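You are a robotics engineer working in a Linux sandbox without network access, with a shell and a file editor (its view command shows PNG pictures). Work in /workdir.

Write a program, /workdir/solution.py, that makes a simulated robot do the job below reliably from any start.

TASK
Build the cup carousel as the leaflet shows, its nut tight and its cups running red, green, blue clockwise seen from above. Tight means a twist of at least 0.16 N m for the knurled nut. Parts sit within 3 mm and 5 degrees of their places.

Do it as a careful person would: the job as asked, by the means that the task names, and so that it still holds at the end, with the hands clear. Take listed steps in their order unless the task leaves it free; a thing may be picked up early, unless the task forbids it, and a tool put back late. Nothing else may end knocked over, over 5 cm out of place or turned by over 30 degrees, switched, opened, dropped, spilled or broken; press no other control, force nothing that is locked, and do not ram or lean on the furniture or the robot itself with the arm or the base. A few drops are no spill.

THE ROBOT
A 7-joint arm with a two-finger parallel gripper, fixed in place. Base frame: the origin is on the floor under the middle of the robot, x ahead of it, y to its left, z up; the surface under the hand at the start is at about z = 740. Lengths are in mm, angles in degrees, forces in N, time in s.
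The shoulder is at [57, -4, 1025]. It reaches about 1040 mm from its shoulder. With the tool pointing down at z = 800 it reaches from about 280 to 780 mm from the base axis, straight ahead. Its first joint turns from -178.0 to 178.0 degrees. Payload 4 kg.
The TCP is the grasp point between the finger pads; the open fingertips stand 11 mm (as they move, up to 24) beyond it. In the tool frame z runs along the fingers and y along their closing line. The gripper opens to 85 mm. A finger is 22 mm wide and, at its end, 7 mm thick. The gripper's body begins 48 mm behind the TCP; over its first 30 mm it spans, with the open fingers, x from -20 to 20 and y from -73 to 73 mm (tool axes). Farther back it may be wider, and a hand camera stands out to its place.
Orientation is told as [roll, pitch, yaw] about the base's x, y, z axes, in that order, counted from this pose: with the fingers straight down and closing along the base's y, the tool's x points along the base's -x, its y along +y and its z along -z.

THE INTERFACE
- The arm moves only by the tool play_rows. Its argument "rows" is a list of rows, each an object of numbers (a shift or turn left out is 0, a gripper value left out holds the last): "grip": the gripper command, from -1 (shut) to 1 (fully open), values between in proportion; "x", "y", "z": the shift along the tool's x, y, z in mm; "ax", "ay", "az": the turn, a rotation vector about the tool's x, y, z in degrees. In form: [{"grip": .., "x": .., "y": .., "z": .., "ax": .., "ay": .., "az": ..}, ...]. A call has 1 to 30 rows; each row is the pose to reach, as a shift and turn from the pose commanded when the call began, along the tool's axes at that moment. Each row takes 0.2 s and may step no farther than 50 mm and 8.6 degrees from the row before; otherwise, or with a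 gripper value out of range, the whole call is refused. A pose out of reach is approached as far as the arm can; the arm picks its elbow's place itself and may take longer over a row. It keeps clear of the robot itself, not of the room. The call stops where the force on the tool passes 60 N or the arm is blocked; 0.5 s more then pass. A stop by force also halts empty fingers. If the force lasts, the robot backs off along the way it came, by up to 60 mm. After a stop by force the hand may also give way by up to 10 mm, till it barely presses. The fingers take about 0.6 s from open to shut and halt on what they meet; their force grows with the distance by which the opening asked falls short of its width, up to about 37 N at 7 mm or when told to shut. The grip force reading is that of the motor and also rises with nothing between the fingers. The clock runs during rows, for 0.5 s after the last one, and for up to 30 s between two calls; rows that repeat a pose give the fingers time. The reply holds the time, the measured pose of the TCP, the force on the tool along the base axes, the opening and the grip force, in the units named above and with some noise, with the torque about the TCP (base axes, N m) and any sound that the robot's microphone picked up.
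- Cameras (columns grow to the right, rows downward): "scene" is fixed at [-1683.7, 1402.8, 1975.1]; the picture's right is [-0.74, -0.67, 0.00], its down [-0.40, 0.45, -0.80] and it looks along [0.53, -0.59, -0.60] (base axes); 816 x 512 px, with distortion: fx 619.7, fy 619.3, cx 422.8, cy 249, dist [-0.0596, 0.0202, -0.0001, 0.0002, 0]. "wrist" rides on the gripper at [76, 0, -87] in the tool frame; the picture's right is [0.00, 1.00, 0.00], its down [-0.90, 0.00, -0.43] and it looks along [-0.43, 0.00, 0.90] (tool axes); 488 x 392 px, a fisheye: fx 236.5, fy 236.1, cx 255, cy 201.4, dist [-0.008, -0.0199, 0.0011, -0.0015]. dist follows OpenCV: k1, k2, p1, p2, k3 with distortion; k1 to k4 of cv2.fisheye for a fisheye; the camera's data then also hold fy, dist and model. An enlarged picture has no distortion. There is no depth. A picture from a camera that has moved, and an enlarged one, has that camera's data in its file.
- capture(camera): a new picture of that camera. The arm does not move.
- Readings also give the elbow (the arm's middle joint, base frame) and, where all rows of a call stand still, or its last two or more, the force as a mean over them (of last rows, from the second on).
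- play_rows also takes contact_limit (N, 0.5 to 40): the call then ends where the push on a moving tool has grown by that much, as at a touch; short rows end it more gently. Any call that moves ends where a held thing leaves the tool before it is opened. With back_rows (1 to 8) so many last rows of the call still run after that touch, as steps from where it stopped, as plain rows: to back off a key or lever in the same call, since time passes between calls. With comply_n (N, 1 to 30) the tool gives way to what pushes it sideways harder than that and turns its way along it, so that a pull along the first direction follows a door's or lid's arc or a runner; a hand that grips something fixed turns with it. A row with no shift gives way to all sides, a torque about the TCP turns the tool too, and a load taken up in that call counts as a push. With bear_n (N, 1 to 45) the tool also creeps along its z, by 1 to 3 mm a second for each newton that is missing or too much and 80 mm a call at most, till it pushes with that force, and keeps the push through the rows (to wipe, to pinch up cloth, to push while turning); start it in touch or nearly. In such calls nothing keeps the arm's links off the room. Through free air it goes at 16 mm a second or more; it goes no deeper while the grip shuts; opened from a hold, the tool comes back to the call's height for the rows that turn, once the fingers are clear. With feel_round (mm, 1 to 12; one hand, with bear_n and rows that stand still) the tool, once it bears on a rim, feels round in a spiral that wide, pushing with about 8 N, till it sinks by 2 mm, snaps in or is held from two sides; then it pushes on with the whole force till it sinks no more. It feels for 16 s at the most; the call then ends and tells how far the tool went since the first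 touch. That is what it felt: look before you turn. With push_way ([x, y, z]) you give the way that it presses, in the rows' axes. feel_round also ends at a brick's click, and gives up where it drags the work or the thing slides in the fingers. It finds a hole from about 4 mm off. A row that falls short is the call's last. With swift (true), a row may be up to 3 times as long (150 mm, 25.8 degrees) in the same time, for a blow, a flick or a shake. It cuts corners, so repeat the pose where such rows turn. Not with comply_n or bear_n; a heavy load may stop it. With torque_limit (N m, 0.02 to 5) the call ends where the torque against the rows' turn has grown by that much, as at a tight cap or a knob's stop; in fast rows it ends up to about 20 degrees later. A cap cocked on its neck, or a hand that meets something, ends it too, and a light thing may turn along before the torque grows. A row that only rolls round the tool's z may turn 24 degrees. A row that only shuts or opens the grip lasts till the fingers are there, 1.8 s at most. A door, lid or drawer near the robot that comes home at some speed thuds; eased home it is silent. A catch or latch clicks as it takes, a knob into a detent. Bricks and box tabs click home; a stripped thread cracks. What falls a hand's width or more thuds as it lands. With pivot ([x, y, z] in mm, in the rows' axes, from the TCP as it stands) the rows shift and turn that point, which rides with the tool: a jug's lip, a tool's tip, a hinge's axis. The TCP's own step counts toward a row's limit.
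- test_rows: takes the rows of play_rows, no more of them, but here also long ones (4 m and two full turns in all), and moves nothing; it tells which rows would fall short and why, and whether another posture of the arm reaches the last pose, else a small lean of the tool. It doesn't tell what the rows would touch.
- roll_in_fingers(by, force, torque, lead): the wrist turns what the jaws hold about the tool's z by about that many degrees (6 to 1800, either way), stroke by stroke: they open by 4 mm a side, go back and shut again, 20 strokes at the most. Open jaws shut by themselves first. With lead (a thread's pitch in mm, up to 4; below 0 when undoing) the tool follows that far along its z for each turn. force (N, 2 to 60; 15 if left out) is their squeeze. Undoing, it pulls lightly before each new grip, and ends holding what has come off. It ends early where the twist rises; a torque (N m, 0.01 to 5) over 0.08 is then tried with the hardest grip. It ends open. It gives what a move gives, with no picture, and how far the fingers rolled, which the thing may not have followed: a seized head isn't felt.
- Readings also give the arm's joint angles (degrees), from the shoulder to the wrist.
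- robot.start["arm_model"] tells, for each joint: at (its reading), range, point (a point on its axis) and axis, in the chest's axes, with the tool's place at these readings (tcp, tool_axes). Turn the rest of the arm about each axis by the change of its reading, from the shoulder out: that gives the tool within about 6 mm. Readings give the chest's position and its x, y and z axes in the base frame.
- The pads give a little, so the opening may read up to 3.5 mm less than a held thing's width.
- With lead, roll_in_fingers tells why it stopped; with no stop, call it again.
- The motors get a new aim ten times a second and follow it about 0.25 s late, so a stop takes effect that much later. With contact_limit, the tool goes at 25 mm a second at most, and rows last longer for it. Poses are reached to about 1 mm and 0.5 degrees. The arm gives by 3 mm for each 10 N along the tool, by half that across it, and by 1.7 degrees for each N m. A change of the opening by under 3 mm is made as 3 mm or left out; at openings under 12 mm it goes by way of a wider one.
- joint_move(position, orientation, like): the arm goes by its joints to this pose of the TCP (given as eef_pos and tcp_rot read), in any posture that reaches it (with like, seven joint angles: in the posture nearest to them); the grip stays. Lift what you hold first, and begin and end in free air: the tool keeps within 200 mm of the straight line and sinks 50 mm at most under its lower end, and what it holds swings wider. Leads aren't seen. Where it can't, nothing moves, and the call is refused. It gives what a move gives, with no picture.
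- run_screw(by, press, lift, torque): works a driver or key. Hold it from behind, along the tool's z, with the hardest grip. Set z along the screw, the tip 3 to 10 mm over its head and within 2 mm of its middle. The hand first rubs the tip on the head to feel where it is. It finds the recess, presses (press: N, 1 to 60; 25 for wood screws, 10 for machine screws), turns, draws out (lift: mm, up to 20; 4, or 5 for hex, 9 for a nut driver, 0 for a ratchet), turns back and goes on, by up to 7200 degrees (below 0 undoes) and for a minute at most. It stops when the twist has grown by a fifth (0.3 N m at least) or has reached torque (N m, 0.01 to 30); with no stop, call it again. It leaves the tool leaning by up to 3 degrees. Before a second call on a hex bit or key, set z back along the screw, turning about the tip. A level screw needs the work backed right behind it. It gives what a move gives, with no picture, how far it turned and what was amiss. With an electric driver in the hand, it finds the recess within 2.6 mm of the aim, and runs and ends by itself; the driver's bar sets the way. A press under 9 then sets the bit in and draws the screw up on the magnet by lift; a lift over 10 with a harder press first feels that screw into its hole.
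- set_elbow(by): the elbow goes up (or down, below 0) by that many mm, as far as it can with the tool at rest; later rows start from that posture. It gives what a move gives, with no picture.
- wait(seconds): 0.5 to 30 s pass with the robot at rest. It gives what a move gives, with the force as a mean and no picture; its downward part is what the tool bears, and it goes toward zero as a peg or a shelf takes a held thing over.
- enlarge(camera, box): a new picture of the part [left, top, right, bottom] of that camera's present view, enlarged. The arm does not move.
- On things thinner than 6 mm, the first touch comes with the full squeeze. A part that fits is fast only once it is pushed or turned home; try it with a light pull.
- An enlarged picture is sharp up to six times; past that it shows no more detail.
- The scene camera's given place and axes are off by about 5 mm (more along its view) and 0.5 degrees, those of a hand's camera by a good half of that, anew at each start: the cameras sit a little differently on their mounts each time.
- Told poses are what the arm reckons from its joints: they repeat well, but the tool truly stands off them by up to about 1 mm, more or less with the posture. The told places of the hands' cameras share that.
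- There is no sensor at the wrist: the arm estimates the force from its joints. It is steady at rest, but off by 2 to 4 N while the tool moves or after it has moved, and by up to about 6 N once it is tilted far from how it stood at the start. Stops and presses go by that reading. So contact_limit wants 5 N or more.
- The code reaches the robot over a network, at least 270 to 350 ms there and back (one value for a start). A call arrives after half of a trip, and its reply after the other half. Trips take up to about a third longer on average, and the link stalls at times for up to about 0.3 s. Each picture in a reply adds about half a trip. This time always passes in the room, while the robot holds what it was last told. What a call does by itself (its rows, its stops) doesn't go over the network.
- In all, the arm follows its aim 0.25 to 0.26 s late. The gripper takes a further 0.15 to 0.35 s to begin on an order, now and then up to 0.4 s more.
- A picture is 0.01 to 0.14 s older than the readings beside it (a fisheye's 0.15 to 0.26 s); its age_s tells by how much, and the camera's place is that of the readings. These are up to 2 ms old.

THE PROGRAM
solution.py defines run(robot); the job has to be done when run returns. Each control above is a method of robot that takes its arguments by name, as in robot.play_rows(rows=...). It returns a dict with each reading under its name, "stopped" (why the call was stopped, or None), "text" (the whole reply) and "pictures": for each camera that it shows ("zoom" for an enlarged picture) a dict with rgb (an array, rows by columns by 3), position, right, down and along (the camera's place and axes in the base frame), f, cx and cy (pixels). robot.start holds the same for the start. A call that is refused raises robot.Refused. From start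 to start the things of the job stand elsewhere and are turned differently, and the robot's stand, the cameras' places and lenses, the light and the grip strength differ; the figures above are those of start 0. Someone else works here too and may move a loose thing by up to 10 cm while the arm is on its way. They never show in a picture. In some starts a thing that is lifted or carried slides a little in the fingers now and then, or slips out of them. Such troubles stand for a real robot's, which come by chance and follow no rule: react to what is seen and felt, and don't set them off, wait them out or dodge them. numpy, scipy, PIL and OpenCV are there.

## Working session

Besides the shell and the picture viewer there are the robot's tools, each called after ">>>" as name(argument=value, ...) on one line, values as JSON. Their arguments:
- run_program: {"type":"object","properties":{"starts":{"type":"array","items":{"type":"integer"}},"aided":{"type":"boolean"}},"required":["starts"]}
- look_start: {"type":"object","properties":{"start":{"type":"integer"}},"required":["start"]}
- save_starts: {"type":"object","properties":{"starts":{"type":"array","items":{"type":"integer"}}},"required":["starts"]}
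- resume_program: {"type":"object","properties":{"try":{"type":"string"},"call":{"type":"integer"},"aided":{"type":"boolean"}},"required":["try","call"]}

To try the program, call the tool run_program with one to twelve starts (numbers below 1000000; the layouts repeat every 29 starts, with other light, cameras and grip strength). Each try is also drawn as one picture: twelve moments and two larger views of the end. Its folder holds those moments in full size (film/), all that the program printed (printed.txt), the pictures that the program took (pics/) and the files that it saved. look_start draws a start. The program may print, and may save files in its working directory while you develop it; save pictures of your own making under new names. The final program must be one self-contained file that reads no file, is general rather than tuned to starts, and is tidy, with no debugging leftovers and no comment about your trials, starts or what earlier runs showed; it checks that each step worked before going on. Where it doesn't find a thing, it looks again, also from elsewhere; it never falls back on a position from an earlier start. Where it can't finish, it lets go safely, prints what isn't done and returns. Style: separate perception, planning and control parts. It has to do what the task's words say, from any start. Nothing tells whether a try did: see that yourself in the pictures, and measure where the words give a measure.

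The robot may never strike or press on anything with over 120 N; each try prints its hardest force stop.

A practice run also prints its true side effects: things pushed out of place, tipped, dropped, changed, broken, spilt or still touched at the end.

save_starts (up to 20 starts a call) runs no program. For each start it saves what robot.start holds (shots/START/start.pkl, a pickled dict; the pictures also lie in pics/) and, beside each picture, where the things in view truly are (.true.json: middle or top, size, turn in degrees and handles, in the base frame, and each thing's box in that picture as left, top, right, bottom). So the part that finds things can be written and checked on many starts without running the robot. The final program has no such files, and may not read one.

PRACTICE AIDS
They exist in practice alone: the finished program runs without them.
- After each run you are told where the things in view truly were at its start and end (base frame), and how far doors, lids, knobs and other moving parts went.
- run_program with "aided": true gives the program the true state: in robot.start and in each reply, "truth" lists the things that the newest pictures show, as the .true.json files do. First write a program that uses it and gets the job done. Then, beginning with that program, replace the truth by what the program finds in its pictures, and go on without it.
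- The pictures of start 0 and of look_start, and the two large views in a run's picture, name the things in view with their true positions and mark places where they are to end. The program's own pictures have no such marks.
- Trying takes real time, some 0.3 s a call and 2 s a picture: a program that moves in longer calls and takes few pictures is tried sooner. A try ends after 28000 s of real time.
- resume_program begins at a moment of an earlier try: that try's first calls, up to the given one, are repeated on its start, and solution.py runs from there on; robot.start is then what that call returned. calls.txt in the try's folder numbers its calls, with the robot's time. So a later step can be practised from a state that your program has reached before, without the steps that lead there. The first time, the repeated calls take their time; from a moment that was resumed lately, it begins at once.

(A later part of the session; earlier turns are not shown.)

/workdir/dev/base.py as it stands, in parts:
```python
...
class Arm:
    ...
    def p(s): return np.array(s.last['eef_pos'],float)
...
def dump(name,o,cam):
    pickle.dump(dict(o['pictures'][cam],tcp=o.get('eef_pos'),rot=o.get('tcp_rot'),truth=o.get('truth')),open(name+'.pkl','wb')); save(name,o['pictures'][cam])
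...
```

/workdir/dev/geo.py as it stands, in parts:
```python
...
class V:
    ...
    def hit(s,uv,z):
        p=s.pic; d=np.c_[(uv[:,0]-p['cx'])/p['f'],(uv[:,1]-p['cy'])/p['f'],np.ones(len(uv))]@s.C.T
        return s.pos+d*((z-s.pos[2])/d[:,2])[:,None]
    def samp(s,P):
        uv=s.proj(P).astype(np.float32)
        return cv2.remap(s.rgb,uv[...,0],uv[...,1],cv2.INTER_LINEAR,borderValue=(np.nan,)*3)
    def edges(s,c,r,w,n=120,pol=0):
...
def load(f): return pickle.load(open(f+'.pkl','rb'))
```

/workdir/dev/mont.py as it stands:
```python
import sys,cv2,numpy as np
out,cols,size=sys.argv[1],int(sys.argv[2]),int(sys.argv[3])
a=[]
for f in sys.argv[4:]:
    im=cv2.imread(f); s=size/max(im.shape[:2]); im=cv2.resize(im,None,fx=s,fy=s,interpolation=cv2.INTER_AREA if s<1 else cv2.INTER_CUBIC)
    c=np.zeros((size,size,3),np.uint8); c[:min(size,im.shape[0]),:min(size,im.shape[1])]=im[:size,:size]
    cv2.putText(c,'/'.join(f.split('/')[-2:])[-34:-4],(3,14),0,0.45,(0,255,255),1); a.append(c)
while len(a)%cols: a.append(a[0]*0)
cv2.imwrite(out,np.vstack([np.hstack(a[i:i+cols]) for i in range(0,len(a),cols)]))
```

View /tmp/a.png

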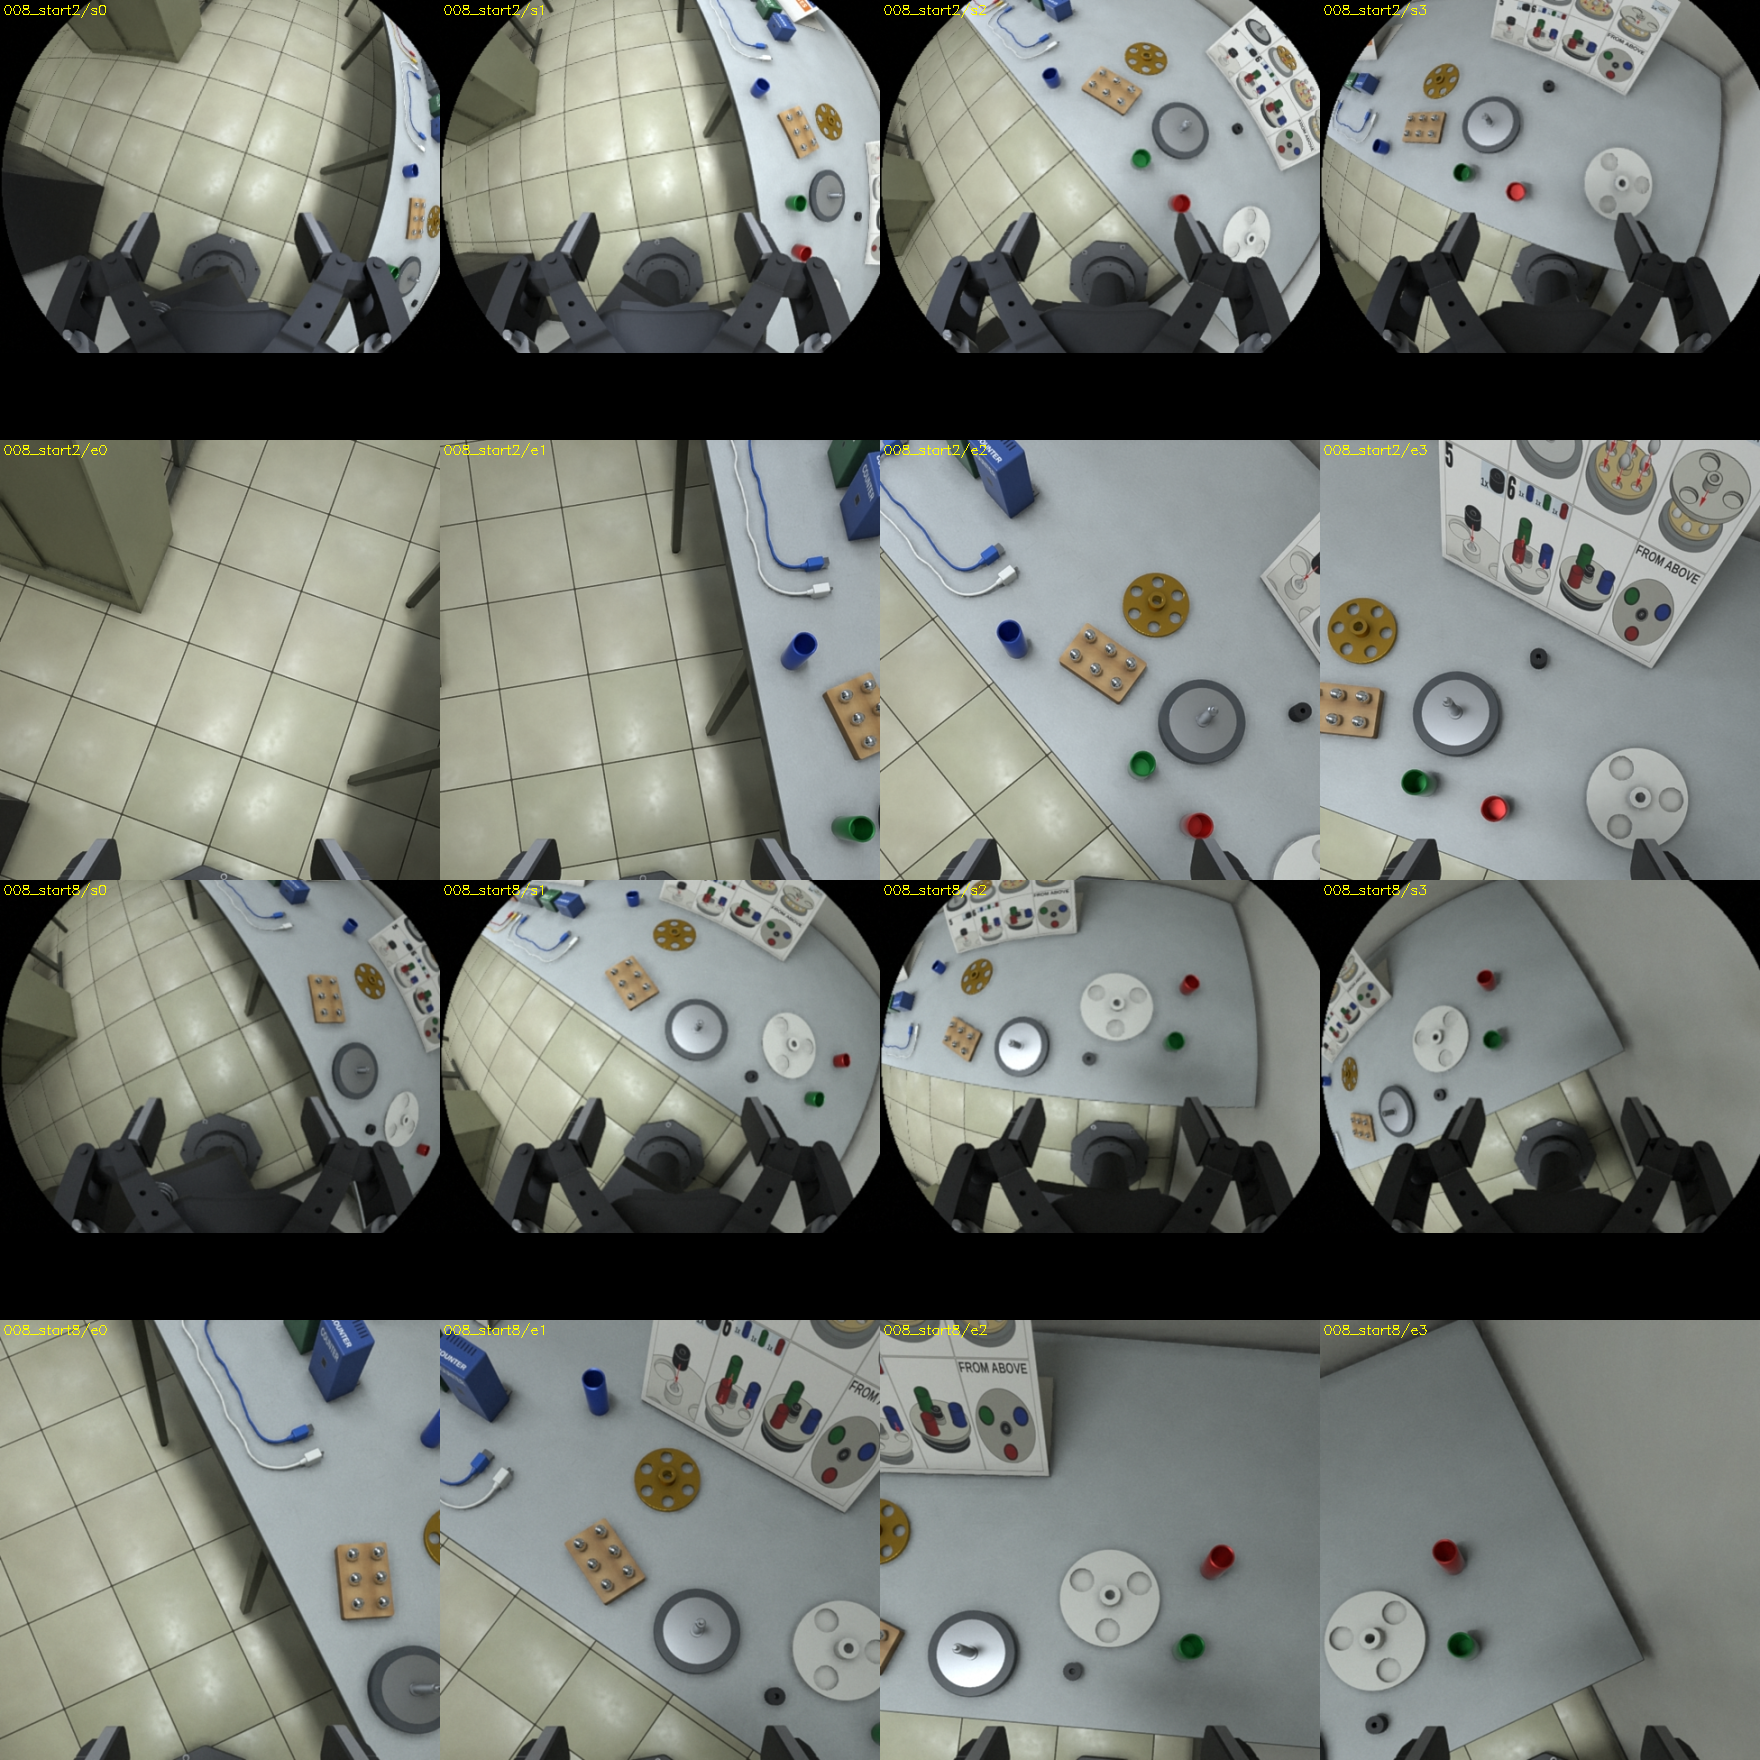

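>>> run_program(starts=[3,4,7,10,11,12,15,19,21,25,27], aided=true)

```text
start 3: the program ran to its end; ended at 25 s after 17 calls; force stops 0; side effects: none; picture: runs/009_start3/film.png
truly, at the start (base frame, mm): carousel base middle [591.0, 356.0, 775.0], turned -140.0 degrees; ball cage middle [442.0, 624.0, 748.0], turned -36.0 degrees; bearing ball middle [304.0, 488.0, 761.0], turned -36.0 degrees; bearing ball middle [338.0, 463.0, 761.0], turned -36.0 degrees; bearing ball middle [372.0, 438.0, 761.0], turned -36.0 degrees; bearing ball middle [329.0, 522.0, 761.0], turned -36.0 degrees; bearing ball middle [363.0, 497.0, 761.0], turned -36.0 degrees; bearing ball middle [397.0, 472.0, 761.0], turned -36.0 degrees; turntable middle [885.0, 286.0, 752.0], turned 119.0 degrees; sorting cup middle [602.0, 140.0, 762.0], turned 138.0 degrees; sorting cup middle [434.0, 284.0, 762.0], turned 70.0 degrees; sorting cup middle [527.0, 480.0, 762.0], turned -107.0 degrees; knurled nut middle [573.0, 213.0, 748.0], turned 10.0 degrees; ball rest middle [350.0, 480.0, 747.0], turned -36.0 degrees
truly, at the end (base frame, mm): carousel base middle [591.0, 356.0, 775.0], turned -140.0 degrees; ball cage middle [442.0, 624.0, 748.0], turned -36.0 degrees; bearing ball middle [304.0, 488.0, 761.0], turned -36.0 degrees; bearing ball middle [397.0, 472.0, 761.0], turned -36.0 degrees; turntable middle [885.0, 286.0, 752.0], turned 119.0 degrees; sorting cup middle [602.0, 140.0, 762.0], turned 138.0 degrees; sorting cup middle [434.0, 284.0, 762.0], turned 70.0 degrees; sorting cup middle [527.0, 480.0, 762.0], turned -107.0 degrees; knurled nut middle [573.0, 213.0, 748.0], turned 10.0 degrees
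65 [225.2, 353.1, 1099.9] [59.7, -9.7, -3.9, 112.9, -1.8, 46.6, 2.4] None
35 [378.9, 223.7, 1100.4] [48.0, -10.2, 10.5, 113.0, 4.3, 47.3, -4.3] None
5 [448.2, 33.8, 1098.8] [35.2, -11.5, 24.2, 113.6, 10.1, 47.4, -10.2] None
-25 [414.1, -165.0, 1099.5] [19.1, -13.5, 34.8, 113.8, 15.5, 48.2, -15.1] None

start 4: the program ran to its end; ended at 22 s after 17 calls; force stops 0; side effects: none; picture: runs/009_start4/film.png
truly, at the start (base frame, mm): carousel base middle [488.0, 556.0, 775.0], turned 133.0 degrees; ball cage middle [363.0, 665.0, 748.0], turned 41.0 degrees; bearing ball middle [186.0, 595.0, 761.0], turned -45.0 degrees; bearing ball middle [216.0, 565.0, 761.0], turned -45.0 degrees; bearing ball middle [245.0, 535.0, 761.0], turned -45.0 degrees; bearing ball middle [216.0, 624.0, 761.0], turned -45.0 degrees; bearing ball middle [245.0, 594.0, 761.0], turned -45.0 degrees; bearing ball middle [275.0, 565.0, 761.0], turned -45.0 degrees; turntable middle [603.0, 317.0, 752.0], turned -146.0 degrees; sorting cup middle [330.0, 441.0, 762.0], turned 121.0 degrees; sorting cup middle [466.0, 236.0, 762.0], turned -125.0 degrees; sorting cup middle [294.0, 361.0, 762.0], turned 178.0 degrees; knurled nut middle [570.0, 470.0, 748.0], turned -138.0 degrees; ball rest middle [231.0, 580.0, 747.0], turned -45.0 degrees; white plug middle [87.0, 710.0, 747.0], turned -45.0 degrees; blue plug middle [53.0, 746.0, 747.0], turned -45.0 degrees
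truly, at the end (base frame, mm): carousel base middle [488.0, 556.0, 775.0], turned 133.0 degrees; ball cage middle [363.0, 665.0, 748.0], turned 41.0 degrees; bearing ball middle [216.0, 624.0, 761.0], turned -45.0 degrees; turntable middle [603.0, 317.0, 752.0], turned -146.0 degrees; sorting cup middle [330.0, 441.0, 762.0], turned 121.0 degrees; sorting cup middle [466.0, 236.0, 762.0], turned -125.0 degrees; sorting cup middle [294.0, 361.0, 762.0], turned 178.0 degrees; knurled nut middle [570.0, 470.0, 748.0], turned -138.0 degrees
65 [224.9, 353.7, 1099.9] [63.4, -9.5, -1.2, 112.7, -0.4, 47.0, 0.5] None
35 [379.3, 223.5, 1099.7] [48.1, -10.4, 10.9, 113.4, 3.8, 46.6, -3.4] None
5 [447.5, 33.8, 1099.5] [34.6, -11.6, 23.9, 113.6, 9.6, 47.5, -9.8] None
-25 [413.5, -165.2, 1100.1] [20.7, -13.7, 35.7, 113.6, 16.4, 48.7, -16.2] None

start 7: the program ran to its end; ended at 23 s after 17 calls; force stops 0; side effects: none; picture: runs/009_start7/film.png
truly, at the start (base frame, mm): carousel base middle [529.0, 318.0, 775.0], turned -43.0 degrees; ball cage middle [553.0, 608.0, 748.0], turned -156.0 degrees; bearing ball middle [381.0, 549.0, 761.0], turned -50.0 degrees; bearing ball middle [408.0, 517.0, 761.0], turned -50.0 degrees; bearing ball middle [436.0, 485.0, 761.0], turned -50.0 degrees; bearing ball middle [413.0, 577.0, 761.0], turned -50.0 degrees; bearing ball middle [440.0, 545.0, 761.0], turned -50.0 degrees; bearing ball middle [468.0, 513.0, 761.0], turned -50.0 degrees; turntable middle [796.0, 339.0, 752.0], turned -25.0 degrees; sorting cup middle [636.0, 426.0, 762.0], turned 49.0 degrees; sorting cup middle [758.0, 155.0, 762.0], turned -34.0 degrees; sorting cup middle [328.0, 488.0, 762.0], turned -166.0 degrees; knurled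 nut middle [661.0, 151.0, 748.0], turned 132.0 degrees; white plug middle [229.0, 710.0, 747.0], turned -45.0 degrees; blue plug middle [195.0, 746.0, 747.0], turned -45.0 degrees; ball rest middle [424.0, 531.0, 747.0], turned -50.0 degrees
truly, at the end (base frame, mm): carousel base middle [529.0, 318.0, 775.0], turned -43.0 degrees; ball cage middle [553.0, 608.0, 748.0], turned -156.0 degrees; bearing ball middle [381.0, 549.0, 761.0], turned -50.0 degrees; bearing ball middle [408.0, 517.0, 761.0], turned -50.0 degrees; bearing ball middle [436.0, 485.0, 761.0], turned -50.0 degrees; bearing ball middle [413.0, 577.0, 761.0], turned -50.0 degrees; bearing ball middle [440.0, 545.0, 761.0], turned -50.0 degrees; bearing ball middle [468.0, 513.0, 761.0], turned -50.0 degrees; turntable middle [796.0, 339.0, 752.0], turned -25.0 degrees; sorting cup middle [636.0, 426.0, 762.0], turned 49.0 degrees; sorting cup middle [758.0, 155.0, 762.0], turned -34.0 degrees; sorting cup middle [328.0, 488.0, 762.0], turned -166.0 degrees; knurled nut middle [661.0, 151.0, 748.0], turned 132.0 degrees
65 [224.4, 353.4, 1100.5] [62.5, -9.8, -1.8, 112.8, -0.9, 46.9, 1.2] None
35 [379.8, 223.1, 1099.6] [47.1, -10.0, 10.2, 112.9, 3.5, 47.2, -3.5] None
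5 [448.1, 34.7, 1100.3] [34.2, -11.6, 23.3, 113.7, 9.9, 47.2, -9.8] None
-25 [413.8, -165.1, 1100.1] [20.5, -13.6, 35.4, 113.6, 16.4, 48.8, -16.5] None

start 10: the program ran to its end; ended at 24 s after 17 calls; force stops 0; side effects: none; picture: runs/009_start10/film.png
truly, at the start (base frame, mm): carousel base middle [548.0, 411.0, 775.0], turned 43.0 degrees; ball cage middle [427.0, 682.0, 748.0], turned 82.0 degrees; bearing ball middle [308.0, 557.0, 761.0], turned -40.0 degrees; bearing ball middle [341.0, 530.0, 761.0], turned -40.0 degrees; bearing ball middle [373.0, 503.0, 761.0], turned -40.0 degrees; bearing ball middle [335.0, 589.0, 761.0], turned -40.0 degrees; bearing ball middle [368.0, 562.0, 761.0], turned -40.0 degrees; bearing ball middle [400.0, 535.0, 761.0], turned -40.0 degrees; turntable middle [724.0, 236.0, 752.0], turned 143.0 degrees; sorting cup middle [408.0, 345.0, 762.0], turned -19.0 degrees; sorting cup middle [518.0, 251.0, 762.0], turned -122.0 degrees; sorting cup middle [239.0, 682.0, 762.0], turned -49.0 degrees; knurled nut middle [270.0, 472.0, 748.0], turned 1.0 degrees; ball rest middle [354.0, 546.0, 747.0], turned -40.0 degrees
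truly, at the end (base frame, mm): carousel base middle [548.0, 411.0, 775.0], turned 43.0 degrees; ball cage middle [427.0, 682.0, 748.0], turned 82.0 degrees; bearing ball middle [373.0, 503.0, 761.0], turned -40.0 degrees; bearing ball middle [335.0, 589.0, 761.0], turned -40.0 degrees; bearing ball middle [368.0, 562.0, 761.0], turned -40.0 degrees; bearing ball middle [400.0, 535.0, 761.0], turned -40.0 degrees; turntable middle [724.0, 236.0, 752.0], turned 143.0 degrees; sorting cup middle [518.0, 251.0, 762.0], turned -122.0 degrees; sorting cup middle [239.0, 682.0, 762.0], turned -49.0 degrees; knurled nut middle [270.0, 472.0, 748.0], turned 1.0 degrees
65 [225.0, 353.5, 1100.5] [62.2, -9.7, -2.0, 112.8, -0.9, 46.9, 1.2] None
35 [379.2, 223.6, 1099.6] [46.9, -10.2, 10.0, 113.2, 3.4, 46.9, -3.4] None
5 [449.4, 33.9, 1100.9] [33.7, -11.4, 23.4, 113.3, 8.9, 47.5, -8.5] None
-25 [412.3, -164.1, 1100.8] [19.4, -13.9, 33.9, 114.0, 17.1, 48.6, -17.4] None

start 11: the program ran to its end; ended at 26 s after 17 calls; force stops 0; side effects: none; picture: runs/009_start11/film.png
truly, at the start (base frame, mm): carousel base middle [632.0, 150.0, 775.0], turned -45.0 degrees; ball cage middle [510.0, 48.0, 748.0], turned 142.0 degrees; bearing ball middle [406.0, 240.0, 761.0], turned -39.0 degrees; bearing ball middle [439.0, 214.0, 761.0], turned -39.0 degrees; bearing ball middle [471.0, 187.0, 761.0], turned -39.0 degrees; bearing ball middle [433.0, 273.0, 761.0], turned -39.0 degrees; bearing ball middle [465.0, 246.0, 761.0], turned -39.0 degrees; bearing ball middle [498.0, 219.0, 761.0], turned -39.0 degrees; turntable middle [852.0, 1.0, 752.0], turned 71.0 degrees; sorting cup middle [680.0, 312.0, 762.0], turned 76.0 degrees; sorting cup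 middle [668.0, -104.0, 762.0], turned 177.0 degrees; sorting cup middle [529.0, 395.0, 762.0], turned 175.0 degrees; knurled nut middle [716.0, -171.0, 748.0], turned -46.0 degrees
truly, at the end (base frame, mm): carousel base middle [632.0, 150.0, 775.0], turned -45.0 degrees; ball cage middle [510.0, 48.0, 748.0], turned 142.0 degrees; bearing ball middle [439.0, 214.0, 761.0], turned -39.0 degrees; bearing ball middle [471.0, 187.0, 761.0], turned -39.0 degrees; bearing ball middle [465.0, 246.0, 761.0], turned -39.0 degrees; bearing ball middle [498.0, 219.0, 761.0], turned -39.0 degrees; turntable middle [852.0, 1.0, 752.0], turned 71.0 degrees; sorting cup middle [680.0, 312.0, 762.0], turned 76.0 degrees; sorting cup middle [668.0, -104.0, 762.0], turned 177.0 degrees; sorting cup middle [529.0, 395.0, 762.0], turned 175.0 degrees; knurled nut middle [716.0, -171.0, 748.0], turned -46.0 degrees
65 [225.2, 353.3, 1100.0] [62.2, -9.7, -1.9, 113.0, -1.1, 46.6, 1.2] None
35 [379.2, 223.8, 1100.5] [47.0, -10.2, 9.9, 113.0, 3.6, 47.1, -3.3] None
5 [448.0, 34.2, 1101.3] [33.8, -11.4, 22.7, 113.1, 10.0, 48.0, -10.2] None
-25 [413.6, -164.5, 1098.6] [19.6, -13.7, 35.1, 114.0, 15.7, 48.2, -15.7] None

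start 12: the program ran to its end; ended at 25 s after 17 calls; force stops 0; side effects: none; picture: runs/009_start12/film.png
truly, at the start (base frame, mm): carousel base middle [526.0, 522.0, 775.0], turned -53.0 degrees; ball cage middle [279.0, 765.0, 748.0], turned -57.0 degrees; bearing ball middle [314.0, 607.0, 761.0], turned -52.0 degrees; bearing ball middle [340.0, 573.0, 761.0], turned -52.0 degrees; bearing ball middle [365.0, 540.0, 761.0], turned -52.0 degrees; bearing ball middle [347.0, 632.0, 761.0], turned -52.0 degrees; bearing ball middle [398.0, 566.0, 761.0], turned -52.0 degrees; turntable middle [678.0, 272.0, 752.0], turned 115.0 degrees; sorting cup middle [362.0, 359.0, 762.0], turned -140.0 degrees; sorting cup middle [509.0, 214.0, 762.0], turned 104.0 degrees; sorting cup middle [310.0, 471.0, 762.0], turned 28.0 degrees; knurled nut middle [509.0, 361.0, 748.0], turned 39.0 degrees; ball rest middle [356.0, 586.0, 747.0], turned -52.0 degrees; white plug middle [123.0, 745.0, 747.0], turned -45.0 degrees
truly, at the end (base frame, mm): carousel base middle [526.0, 522.0, 775.0], turned -53.0 degrees; ball cage middle [279.0, 765.0, 748.0], turned -57.0 degrees; bearing ball middle [347.0, 632.0, 761.0], turned -52.0 degrees; bearing ball middle [373.0, 599.0, 761.0], turned -52.0 degrees; bearing ball middle [398.0, 566.0, 761.0], turned -52.0 degrees; turntable middle [678.0, 272.0, 752.0], turned 115.0 degrees; sorting cup middle [362.0, 359.0, 762.0], turned -140.0 degrees; sorting cup middle [509.0, 214.0, 762.0], turned 104.0 degrees; sorting cup middle [310.0, 471.0, 762.0], turned 28.0 degrees; knurled nut middle [509.0, 361.0, 748.0], turned 39.0 degrees
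65 [225.4, 353.8, 1100.2] [64.6, -9.6, 0.1, 112.7, -0.6, 46.9, 1.0] None
35 [378.6, 222.7, 1099.6] [49.1, -10.6, 11.7, 113.6, 4.3, 46.6, -4.2] None
5 [447.5, 33.9, 1100.9] [33.2, -11.4, 22.4, 113.2, 9.7, 48.0, -9.6] None
-25 [413.2, -164.9, 1099.8] [19.5, -13.6, 34.9, 113.7, 15.6, 48.6, -15.5] None

start 15: the program ran to its end; ended at 23 s after 17 calls; force stops 0; side effects: none; picture: runs/009_start15/film.png
truly, at the start (base frame, mm): carousel base middle [599.0, 492.0, 775.0], turned 131.0 degrees; ball cage middle [409.0, 707.0, 748.0], turned 177.0 degrees; bearing ball middle [337.0, 410.0, 761.0], turned -49.0 degrees; bearing ball middle [364.0, 379.0, 761.0], turned -49.0 degrees; bearing ball middle [392.0, 347.0, 761.0], turned -49.0 degrees; bearing ball middle [369.0, 438.0, 761.0], turned -49.0 degrees; bearing ball middle [396.0, 406.0, 761.0], turned -49.0 degrees; bearing ball middle [424.0, 374.0, 761.0], turned -49.0 degrees; turntable middle [704.0, 304.0, 752.0], turned -138.0 degrees; sorting cup middle [524.0, 269.0, 762.0], turned 129.0 degrees; sorting cup middle [720.0, 132.0, 762.0], turned -93.0 degrees; sorting cup middle [257.0, 612.0, 762.0], turned 57.0 degrees; knurled nut middle [488.0, 425.0, 748.0], turned 83.0 degrees; white plug middle [193.0, 674.0, 747.0], turned -45.0 degrees; blue plug middle [159.0, 711.0, 747.0], turned -45.0 degrees; ball rest middle [380.0, 392.0, 747.0], turned -49.0 degrees
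truly, at the end (base frame, mm): carousel base middle [599.0, 492.0, 775.0], turned 131.0 degrees; ball cage middle [409.0, 707.0, 748.0], turned 177.0 degrees; bearing ball middle [424.0, 374.0, 761.0], turned -49.0 degrees; turntable middle [704.0, 304.0, 752.0], turned -138.0 degrees; sorting cup middle [524.0, 269.0, 762.0], turned 129.0 degrees; sorting cup middle [720.0, 132.0, 762.0], turned -93.0 degrees; sorting cup middle [257.0, 612.0, 762.0], turned 57.0 degrees; knurled nut middle [488.0, 425.0, 748.0], turned 83.0 degrees
65 [224.5, 353.5, 1100.3] [61.7, -9.6, -2.1, 112.7, -1.6, 47.0, 1.8] None
35 [379.4, 224.0, 1100.2] [46.3, -10.1, 9.1, 113.1, 4.0, 46.8, -3.9] None
5 [448.6, 33.3, 1099.1] [33.9, -11.6, 23.9, 113.8, 8.6, 47.0, -8.3] None
-25 [412.9, -164.8, 1100.6] [19.7, -13.6, 34.6, 113.6, 16.5, 48.9, -16.5] None

start 19: the program ran to its end; ended at 25 s after 17 calls; force stops 0; side effects: none; picture: runs/009_start19/film.png
truly, at the start (base frame, mm): carousel base middle [455.0, 469.0, 775.0], turned -45.0 degrees; ball cage middle [332.0, 674.0, 748.0], turned -49.0 degrees; bearing ball middle [250.0, 496.0, 761.0], turned -48.0 degrees; bearing ball middle [282.0, 523.0, 761.0], turned -48.0 degrees; turntable middle [618.0, 342.0, 752.0], turned -34.0 degrees; sorting cup middle [560.0, 172.0, 762.0], turned 176.0 degrees; sorting cup middle [574.0, 511.0, 762.0], turned -149.0 degrees; sorting cup middle [299.0, 433.0, 762.0], turned -44.0 degrees; knurled nut middle [508.0, 258.0, 748.0], turned 16.0 degrees
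truly, at the end (base frame, mm): carousel base middle [455.0, 469.0, 775.0], turned -45.0 degrees; ball cage middle [332.0, 674.0, 748.0], turned -49.0 degrees; turntable middle [618.0, 342.0, 752.0], turned -34.0 degrees; sorting cup middle [560.0, 172.0, 762.0], turned 176.0 degrees; sorting cup middle [574.0, 511.0, 762.0], turned -149.0 degrees; sorting cup middle [299.0, 433.0, 762.0], turned -44.0 degrees; knurled nut middle [508.0, 258.0, 748.0], turned 16.0 degrees
65 [224.9, 353.3, 1100.6] [59.6, -9.5, -4.4, 112.5, -1.3, 47.2, 1.7] None
35 [379.1, 222.8, 1098.4] [47.3, -10.3, 10.6, 113.6, 3.2, 46.5, -3.4] None
5 [448.8, 35.1, 1100.4] [34.0, -11.4, 23.1, 113.3, 9.6, 47.6, -9.4] None
-25 [414.1, -165.1, 1099.2] [19.6, -13.6, 34.8, 113.9, 16.3, 48.2, -16.4] None

start 21: the program ran to its end; ended at 26 s after 17 calls; force stops 0; side effects: none; picture: runs/009_start21/film.png
truly, at the start (base frame, mm): carousel base middle [504.0, 332.0, 775.0], turned -145.0 degrees; ball cage middle [412.0, 550.0, 748.0], turned 28.0 degrees; bearing ball middle [273.0, 400.0, 761.0], turned -36.0 degrees; bearing ball middle [307.0, 376.0, 761.0], turned -36.0 degrees; bearing ball middle [341.0, 351.0, 761.0], turned -36.0 degrees; bearing ball middle [297.0, 435.0, 761.0], turned -36.0 degrees; bearing ball middle [331.0, 410.0, 761.0], turned -36.0 degrees; bearing ball middle [366.0, 386.0, 761.0], turned -36.0 degrees; turntable middle [685.0, 165.0, 752.0], turned 81.0 degrees; sorting cup middle [432.0, 181.0, 762.0], turned 53.0 degrees; sorting cup middle [525.0, 72.0, 762.0], turned 153.0 degrees; sorting cup middle [279.0, 288.0, 762.0], turned 129.0 degrees; knurled nut middle [609.0, -2.0, 748.0], turned -11.0 degrees
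truly, at the end (base frame, mm): carousel base middle [504.0, 332.0, 775.0], turned -145.0 degrees; ball cage middle [412.0, 550.0, 748.0], turned 28.0 degrees; turntable middle [685.0, 165.0, 752.0], turned 81.0 degrees; sorting cup middle [432.0, 181.0, 762.0], turned 53.0 degrees; sorting cup middle [525.0, 72.0, 762.0], turned 153.0 degrees; sorting cup middle [279.0, 288.0, 762.0], turned 129.0 degrees; knurled nut middle [609.0, -2.0, 748.0], turned -11.0 degrees
65 [225.0, 353.7, 1100.1] [64.7, -9.6, 0.1, 112.8, -0.4, 46.9, 0.7] None
35 [378.8, 223.1, 1099.9] [49.2, -10.5, 11.5, 113.5, 4.7, 46.7, -4.7] None
5 [448.6, 34.0, 1100.5] [33.4, -11.2, 23.0, 113.1, 9.0, 47.8, -9.1] None
-25 [414.1, -163.9, 1099.7] [19.8, -13.6, 35.2, 113.7, 15.5, 48.4, -15.4] None

start 25: the program ran to its end; ended at 25 s after 17 calls; force stops 0; side effects: none; picture: runs/009_start25/film.png
truly, at the start (base frame, mm): carousel base middle [575.0, 468.0, 775.0], turned 51.0 degrees; ball cage middle [475.0, 672.0, 748.0], turned -112.0 degrees; bearing ball middle [314.0, 561.0, 761.0], turned -30.0 degrees; bearing ball middle [350.0, 540.0, 761.0], turned -30.0 degrees; bearing ball middle [387.0, 519.0, 761.0], turned -30.0 degrees; bearing ball middle [335.0, 597.0, 761.0], turned -30.0 degrees; bearing ball middle [371.0, 576.0, 761.0], turned -30.0 degrees; bearing ball middle [408.0, 555.0, 761.0], turned -30.0 degrees; turntable middle [738.0, 318.0, 752.0], turned 46.0 degrees; sorting cup middle [551.0, 274.0, 762.0], turned -31.0 degrees; sorting cup middle [441.0, 378.0, 762.0], turned -47.0 degrees; sorting cup middle [384.0, 786.0, 762.0], turned 97.0 degrees; knurled nut middle [384.0, 420.0, 748.0], turned 21.0 degrees; ball rest middle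 [361.0, 558.0, 747.0], turned -30.0 degrees
truly, at the end (base frame, mm): carousel base middle [575.0, 468.0, 775.0], turned 51.0 degrees; ball cage middle [475.0, 672.0, 748.0], turned -112.0 degrees; bearing ball middle [387.0, 519.0, 761.0], turned -30.0 degrees; bearing ball middle [335.0, 597.0, 761.0], turned -30.0 degrees; bearing ball middle [371.0, 576.0, 761.0], turned -30.0 degrees; bearing ball middle [408.0, 555.0, 761.0], turned -30.0 degrees; turntable middle [738.0, 318.0, 752.0], turned 46.0 degrees; sorting cup middle [551.0, 274.0, 762.0], turned -31.0 degrees; sorting cup middle [441.0, 378.0, 762.0], turned -47.0 degrees; sorting cup middle [384.0, 786.0, 762.0], turned 97.0 degrees; knurled nut middle [384.0, 420.0, 748.0], turned 21.0 degrees
65 [225.1, 353.3, 1099.9] [62.1, -9.6, -1.8, 112.7, -1.5, 46.9, 1.9] None
35 [378.8, 223.4, 1100.7] [46.7, -10.4, 9.8, 113.4, 3.4, 46.7, -3.4] None
5 [447.9, 33.5, 1100.9] [33.8, -11.4, 23.1, 113.2, 9.4, 47.9, -9.2] None
-25 [412.6, -164.5, 1100.4] [19.4, -13.9, 34.3, 113.9, 16.6, 48.5, -16.7] None

start 27: the program ran to its end; ended at 24 s after 17 calls; force stops 0; side effects: none; picture: runs/009_start27/film.png
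truly, at the start (base frame, mm): carousel base middle [551.0, 451.0, 775.0], turned -54.0 degrees; ball cage middle [421.0, 325.0, 748.0], turned 9.0 degrees; bearing ball middle [333.0, 625.0, 761.0], turned -68.0 degrees; bearing ball middle [349.0, 586.0, 761.0], turned -68.0 degrees; bearing ball middle [365.0, 547.0, 761.0], turned -68.0 degrees; bearing ball middle [372.0, 641.0, 761.0], turned -68.0 degrees; bearing ball middle [388.0, 602.0, 761.0], turned -68.0 degrees; turntable middle [688.0, 292.0, 752.0], turned -48.0 degrees; sorting cup middle [592.0, 155.0, 762.0], turned 168.0 degrees; sorting cup middle [547.0, 232.0, 762.0], turned 66.0 degrees; sorting cup middle [252.0, 497.0, 762.0], turned 68.0 degrees; knurled nut middle [543.0, 613.0, 748.0], turned -7.0 degrees; ball rest middle [368.0, 594.0, 747.0], turned -68.0 degrees; white plug middle [193.0, 674.0, 747.0], turned -45.0 degrees
truly, at the end (base frame, mm): carousel base middle [551.0, 451.0, 775.0], turned -54.0 degrees; ball cage middle [421.0, 325.0, 748.0], turned 9.0 degrees; bearing ball middle [333.0, 625.0, 761.0], turned -68.0 degrees; bearing ball middle [349.0, 586.0, 761.0], turned -68.0 degrees; bearing ball middle [365.0, 547.0, 761.0], turned -68.0 degrees; bearing ball middle [372.0, 641.0, 761.0], turned -68.0 degrees; bearing ball middle [388.0, 602.0, 761.0], turned -68.0 degrees; bearing ball middle [403.0, 563.0, 761.0], turned -68.0 degrees; turntable middle [688.0, 292.0, 752.0], turned -48.0 degrees; sorting cup middle [592.0, 155.0, 762.0], turned 168.0 degrees; sorting cup middle [547.0, 232.0, 762.0], turned 66.0 degrees; sorting cup middle [252.0, 497.0, 762.0], turned 68.0 degrees; knurled nut middle [543.0, 613.0, 748.0], turned -7.0 degrees
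65 [224.3, 353.6, 1099.7] [63.2, -9.7, -1.2, 113.0, -0.8, 46.6, 0.9] None
35 [380.2, 223.3, 1101.0] [47.8, -10.4, 10.6, 113.2, 4.0, 46.7, -3.4] None
5 [447.4, 34.4, 1099.8] [34.7, -11.3, 23.8, 113.1, 9.7, 48.1, -9.8] None
-25 [413.6, -165.0, 1099.5] [20.8, -13.9, 35.9, 113.8, 16.2, 48.4, -16.1] None
```

```bash
cd /workdir; cat > /tmp/f.py <<'E'
import pickle,glob,numpy as np,json
for d in sorted(glob.glob('runs/00[89]_*')):
    T={}
    for f in glob.glob(d+'/*.pkl'):
        for t in pickle.load(open(f,'rb'))['truth']: T[(t['name'],tuple(t['centre']))]=t
    json.dump(list(T.values()),open(d+'/truth.json','w'))
    L=[t for t in T.values() if t['name']=='leaflet']
    if not L: print(d,'no leaflet'); continue
    L=L[0]; a=np.radians(L['yaw']); u=np.array([np.cos(a),np.sin(a)]); n=np.array([-u[1],u[0]])
    s=[]
    for t in T.values():
        if t['name'] in('carousel base','ball cage','turntable','sorting cup','knurled nut'):
            q=np.array(t['centre'][:2])-L['centre'][:2]
            if -q@n-96<170: s.append('%s u%d f%d'%(t['name'].split()[-1],q@u,-q@n-96))
    print(d[9:],L['centre'],L['yaw'],s, set(t['name'] for t in T.values())-{'carousel base','ball cage','turntable','sorting cup','knurled nut','leaflet','bearing ball','ball rest','white plug','blue plug'})
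E
python3 /tmp/f.py; python3 dev/mont.py /tmp/a.png 4 420 runs/009_*/e1.png
```

```text
runs/008_start2 no leaflet
runs/008_start8 no leaflet
runs/009_start10 no leaflet
runs/009_start11 no leaflet
runs/009_start12 no leaflet
runs/009_start15 no leaflet
runs/009_start19 no leaflet
runs/009_start21 no leaflet
runs/009_start25 no leaflet
runs/009_start27 no leaflet
runs/009_start3 no leaflet
runs/009_start4 no leaflet
runs/009_start7 no leaflet
```

View /tmp/a.png

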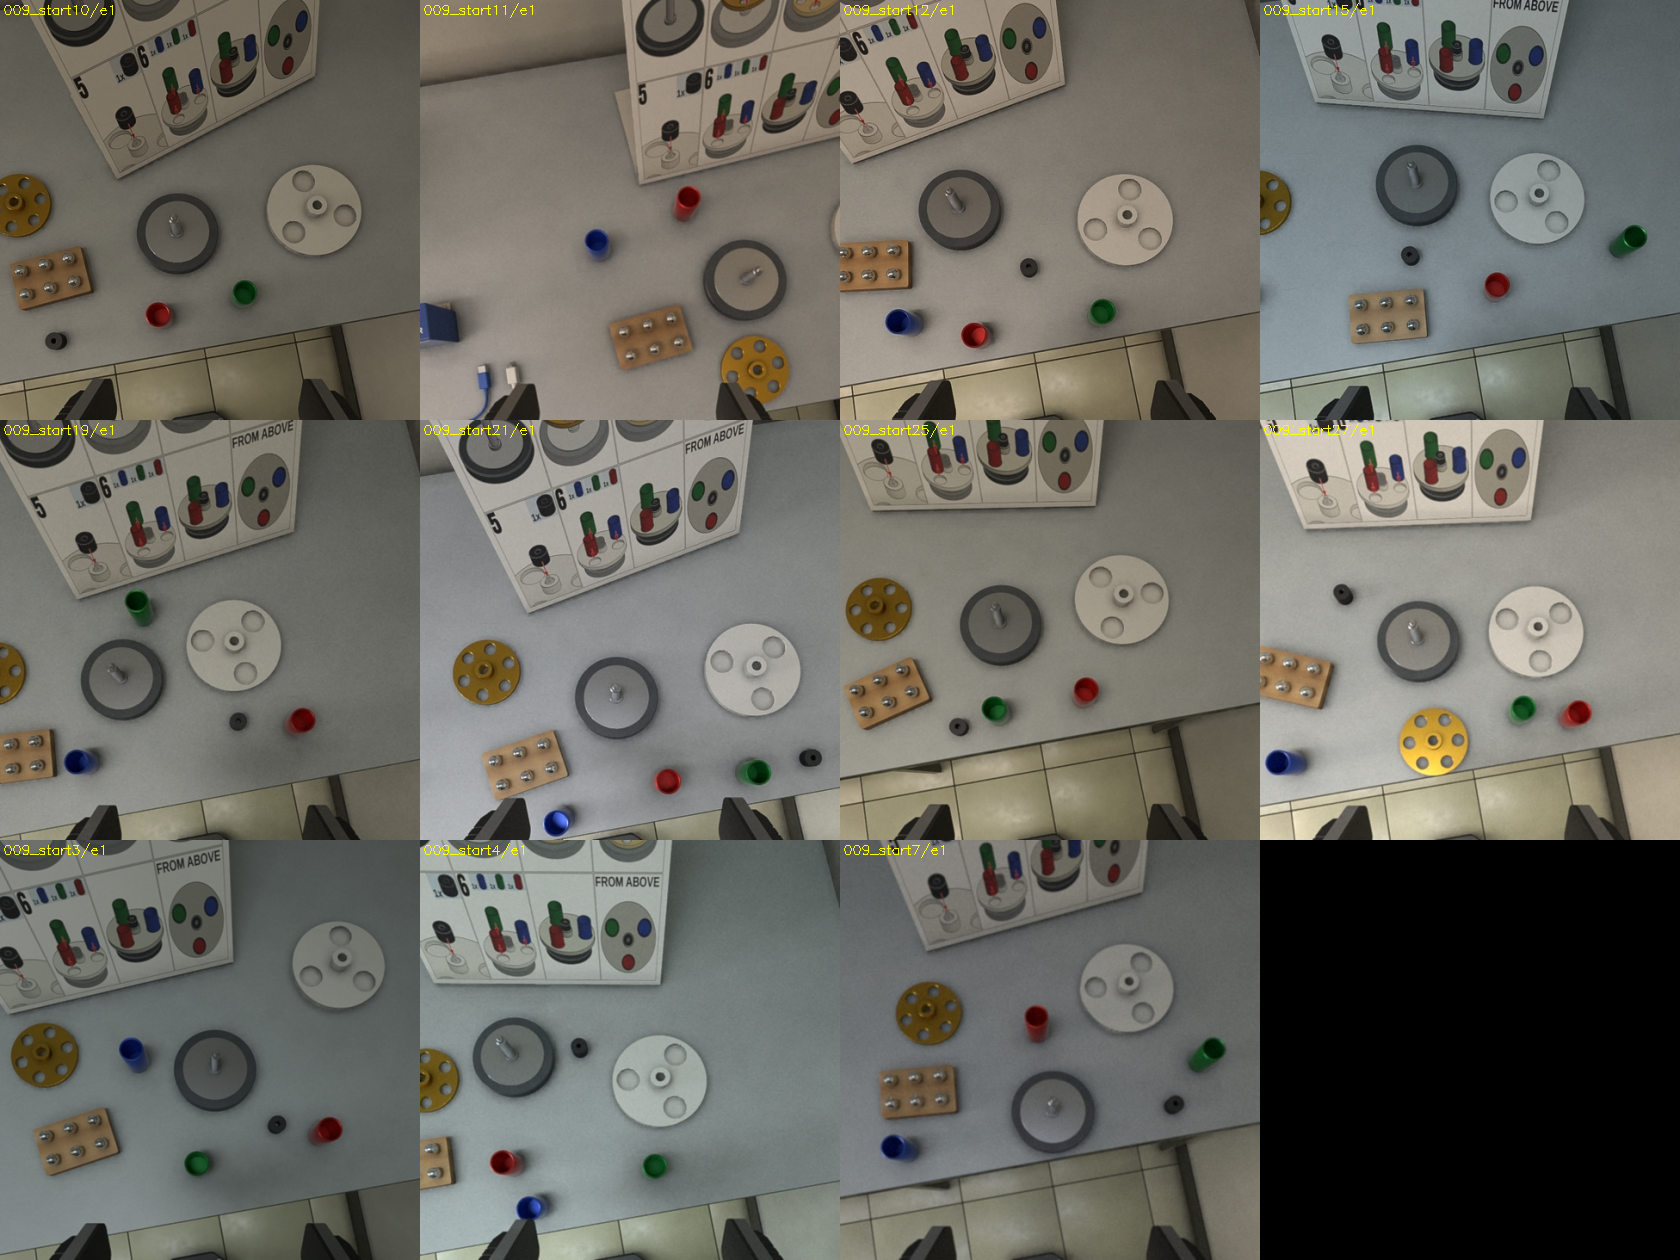

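```bash
cd /workdir; cat > /tmp/f.py <<'E'
import sys; sys.path.insert(0,'dev')
from geo import *
d='runs/006_start0/'
m=np.load('/tmp/m0.npy')[:6]
rows=[]
def unwrap(n,c,r,w,tag):
    v=V(load(d+n),m); t=np.arange(720)*np.pi/360; a0=np.arctan2(*(v.pos-c)[1::-1]); t=t+a0-np.pi/2
    dd=np.c_[np.cos(t),np.sin(t),0*t]; ss=np.linspace(w,-w,121)
    I=np.nan_to_num(v.samp(np.array(c)+dd[None]*(r+ss)[:,None,None]))
    I=np.clip((I-I.min())/(I.max()-I.min())*255,0,255).astype(np.uint8)[...,::-1].copy()
    for k in range(-w,w+1): cv2.line(I,(0,int(60-k*60/w)),(12 if k else 30,int(60-k*60/w)),(0,255,255))
    cv2.putText(I,'%s %s r%.1f z%.1f ang%.0f'%(tag,n,r,c[2],np.degrees(np.arctan2(np.hypot(*(v.pos-c)[:2]),v.pos[2]-c[2]))),(40,12),0,.45,(255,0,255)); rows.append(I)
b=np.array([577.8,318.87,754.3])
for n in('base0','base1','base3','cal7'): unwrap(n,b,72,6,'rim')
t=np.array([729.3,197.3,749.7])
for n in('turntable0','turntable1'): unwrap(n,t,84,6,'rim')
an=np.radians(71.5);p=t+[56*np.cos(an),56*np.sin(an),0]
for n in('turntable0','turntable1','turntable3'): unwrap(n,p,21,5,'pocket')
c=np.array([452.97,549.63,745.3])
for n in('cage0','cage1'): unwrap(n,c,59,5,'rim')
an=np.radians(16.2);p=c+[41.7*np.cos(an),41.7*np.sin(an),0]
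unwrap('cage1',p,11,4,'hole')
for n in('cup0','cup1'): unwrap(n,np.array([477,140,784.7]),20,5,'cup')
for n in('nut0','nut1'): unwrap(n,np.array([298.63,316.28,755.7]),15,3,'nut')
cv2.imwrite('/tmp/a.png',np.vstack([np.hstack(rows[i:i+2]) for i in range(0,len(rows),2)]))
E
python3 /tmp/f.py
```

```text
(no output)
```

View /tmp/a.png

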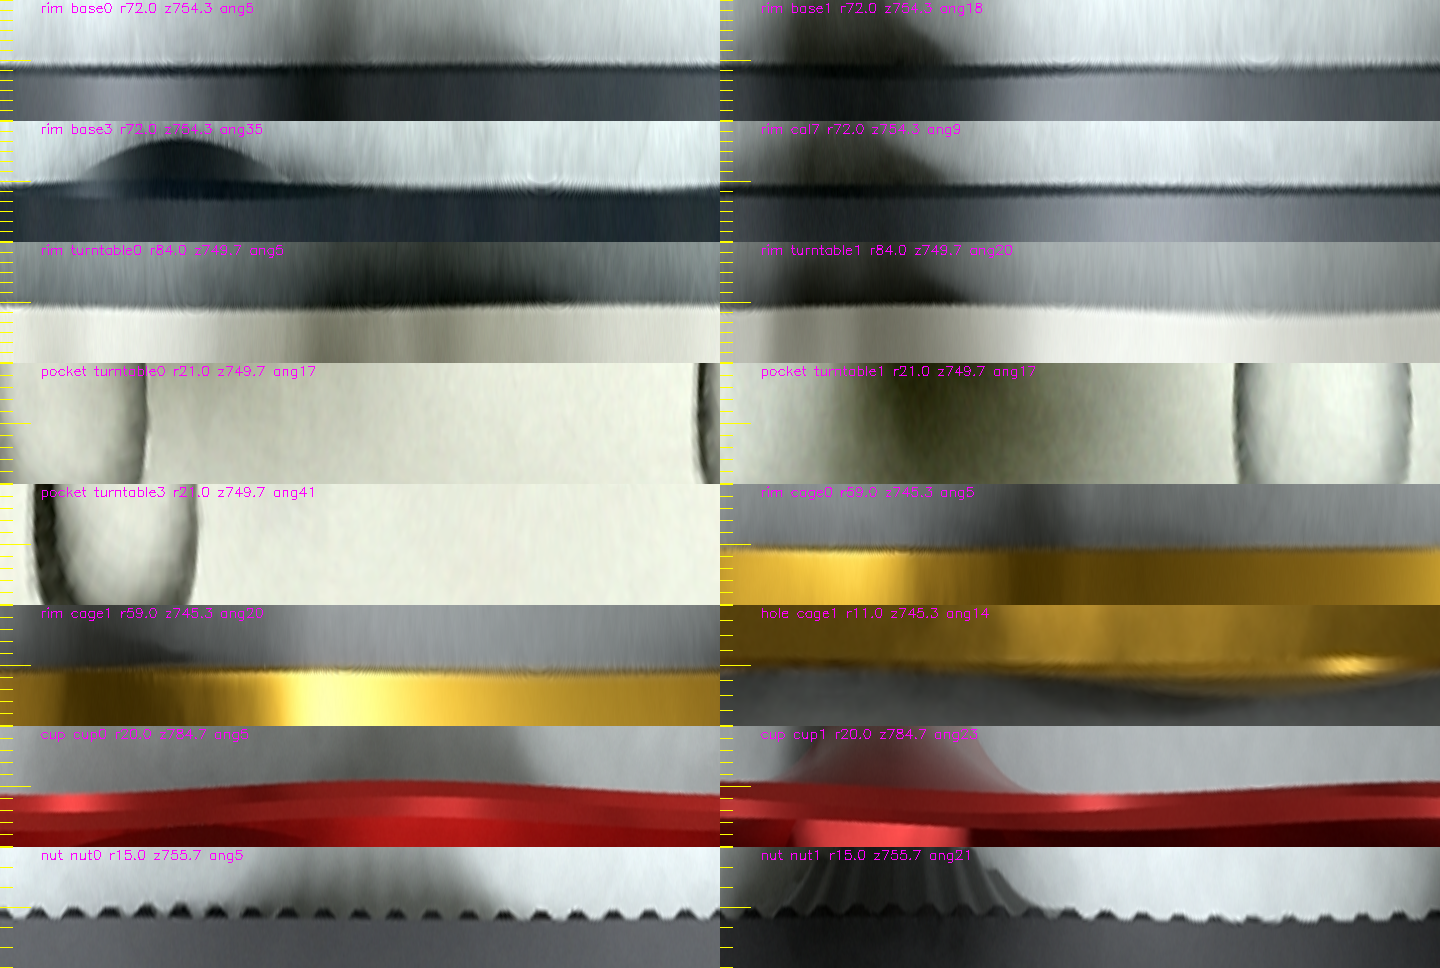

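```bash
cd /workdir; cat > /tmp/f.py <<'E'
import sys; sys.path.insert(0,'dev')
from geo import *
d='runs/006_start0/'
m=np.load('/tmp/m0.npy')[:6]
def fit(tag,names,c,r,ws=(3,1.5,0.8,0.6),n=120):
    vs=[V(load(d+n),m) for n in names]; x=np.r_[c,r].astype(float)
    for w in ws:
        E=[v.edges(x[:3],x[3],w) for v in vs]
        rr=least_squares(lambda x:np.concatenate([np.linalg.norm(v.hit(e,x[2])[:,:2]-x[:2],axis=1)-x[3] for v,e in zip(vs,E)]),x,loss='cauchy',f_scale=0.15); x=rr.x
    print(tag,x.round(2),'med',np.median(abs(rr.fun)).round(3),'in',(abs(rr.fun)<.25).sum(),'/',n*len(vs)); return x
rows=[]
def unwrap(n,c,r,w,tag):
    v=V(load(d+n),m); t=np.arange(720)*np.pi/360; a0=np.arctan2(*(v.pos-c)[1::-1]); t=t+a0-np.pi/2
    dd=np.c_[np.cos(t),np.sin(t),0*t]; ss=np.linspace(w,-w,121)
    I=np.nan_to_num(v.samp(np.array(c)+dd[None]*(r+ss)[:,None,None]))
    I=np.clip((I-I.min())/(I.max()-I.min())*255,0,255).astype(np.uint8)[...,::-1].copy()
    for k in range(-w,w+1): cv2.line(I,(0,int(60-k*60/w)),(12 if k else 30,int(60-k*60/w)),(0,255,255))
    cv2.putText(I,'%s %s r%.1f z%.1f ang%.0f'%(tag,n,r,c[2],np.degrees(np.arctan2(np.hypot(*(v.pos-c)[:2]),v.pos[2]-c[2]))),(40,12),0,.45,(255,0,255)); rows.append(I)
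t=np.array([729.3,197.3,749.7]);TT=['turntable0','turntable1','turntable3']
for a in (12,132):
    an=np.radians(a); p=fit('pocket',TT,[t[0]+56*np.cos(an),t[1]+56*np.sin(an),t[2]],21); print('   ',np.hypot(*(p[:3]-t)[:2]),np.degrees(np.arctan2(*(p[:3]-t)[1::-1])))
    for n in TT: unwrap(n,p[:3],21,5,'pocket')
c=fit('cup',['cup0','cup1'],[477,140,784],19.8,(1,.6,.5))
fit('cup top',['cup0','cup1'],[*c[:2],785],18.5,(.5,.5,.4))
fit('cup in',['cup0','cup1'],[*c[:2],785],16.8,(.8,.5,.4))
cv2.imwrite('/tmp/a.png',np.vstack([np.hstack(rows[i:i+2]) for i in range(0,len(rows),2)]))
E
python3 /tmp/f.py
```

```text
pocket [783.31 209.33 751.03  20.64] med 0.226 in 197 / 360
    55.33349970606045 12.559281444309054
pocket [691.88 238.92 750.61  20.73] med 0.216 in 206 / 360
    55.97111653106583 131.96006514785722
cup [477.3  139.51 784.92  19.86] med 0.025 in 240 / 240
cup top [477.29 139.5  786.13  18.36] med 0.029 in 225 / 240
cup in [477.31 139.51 784.97  16.84] med 0.025 in 240 / 240
```

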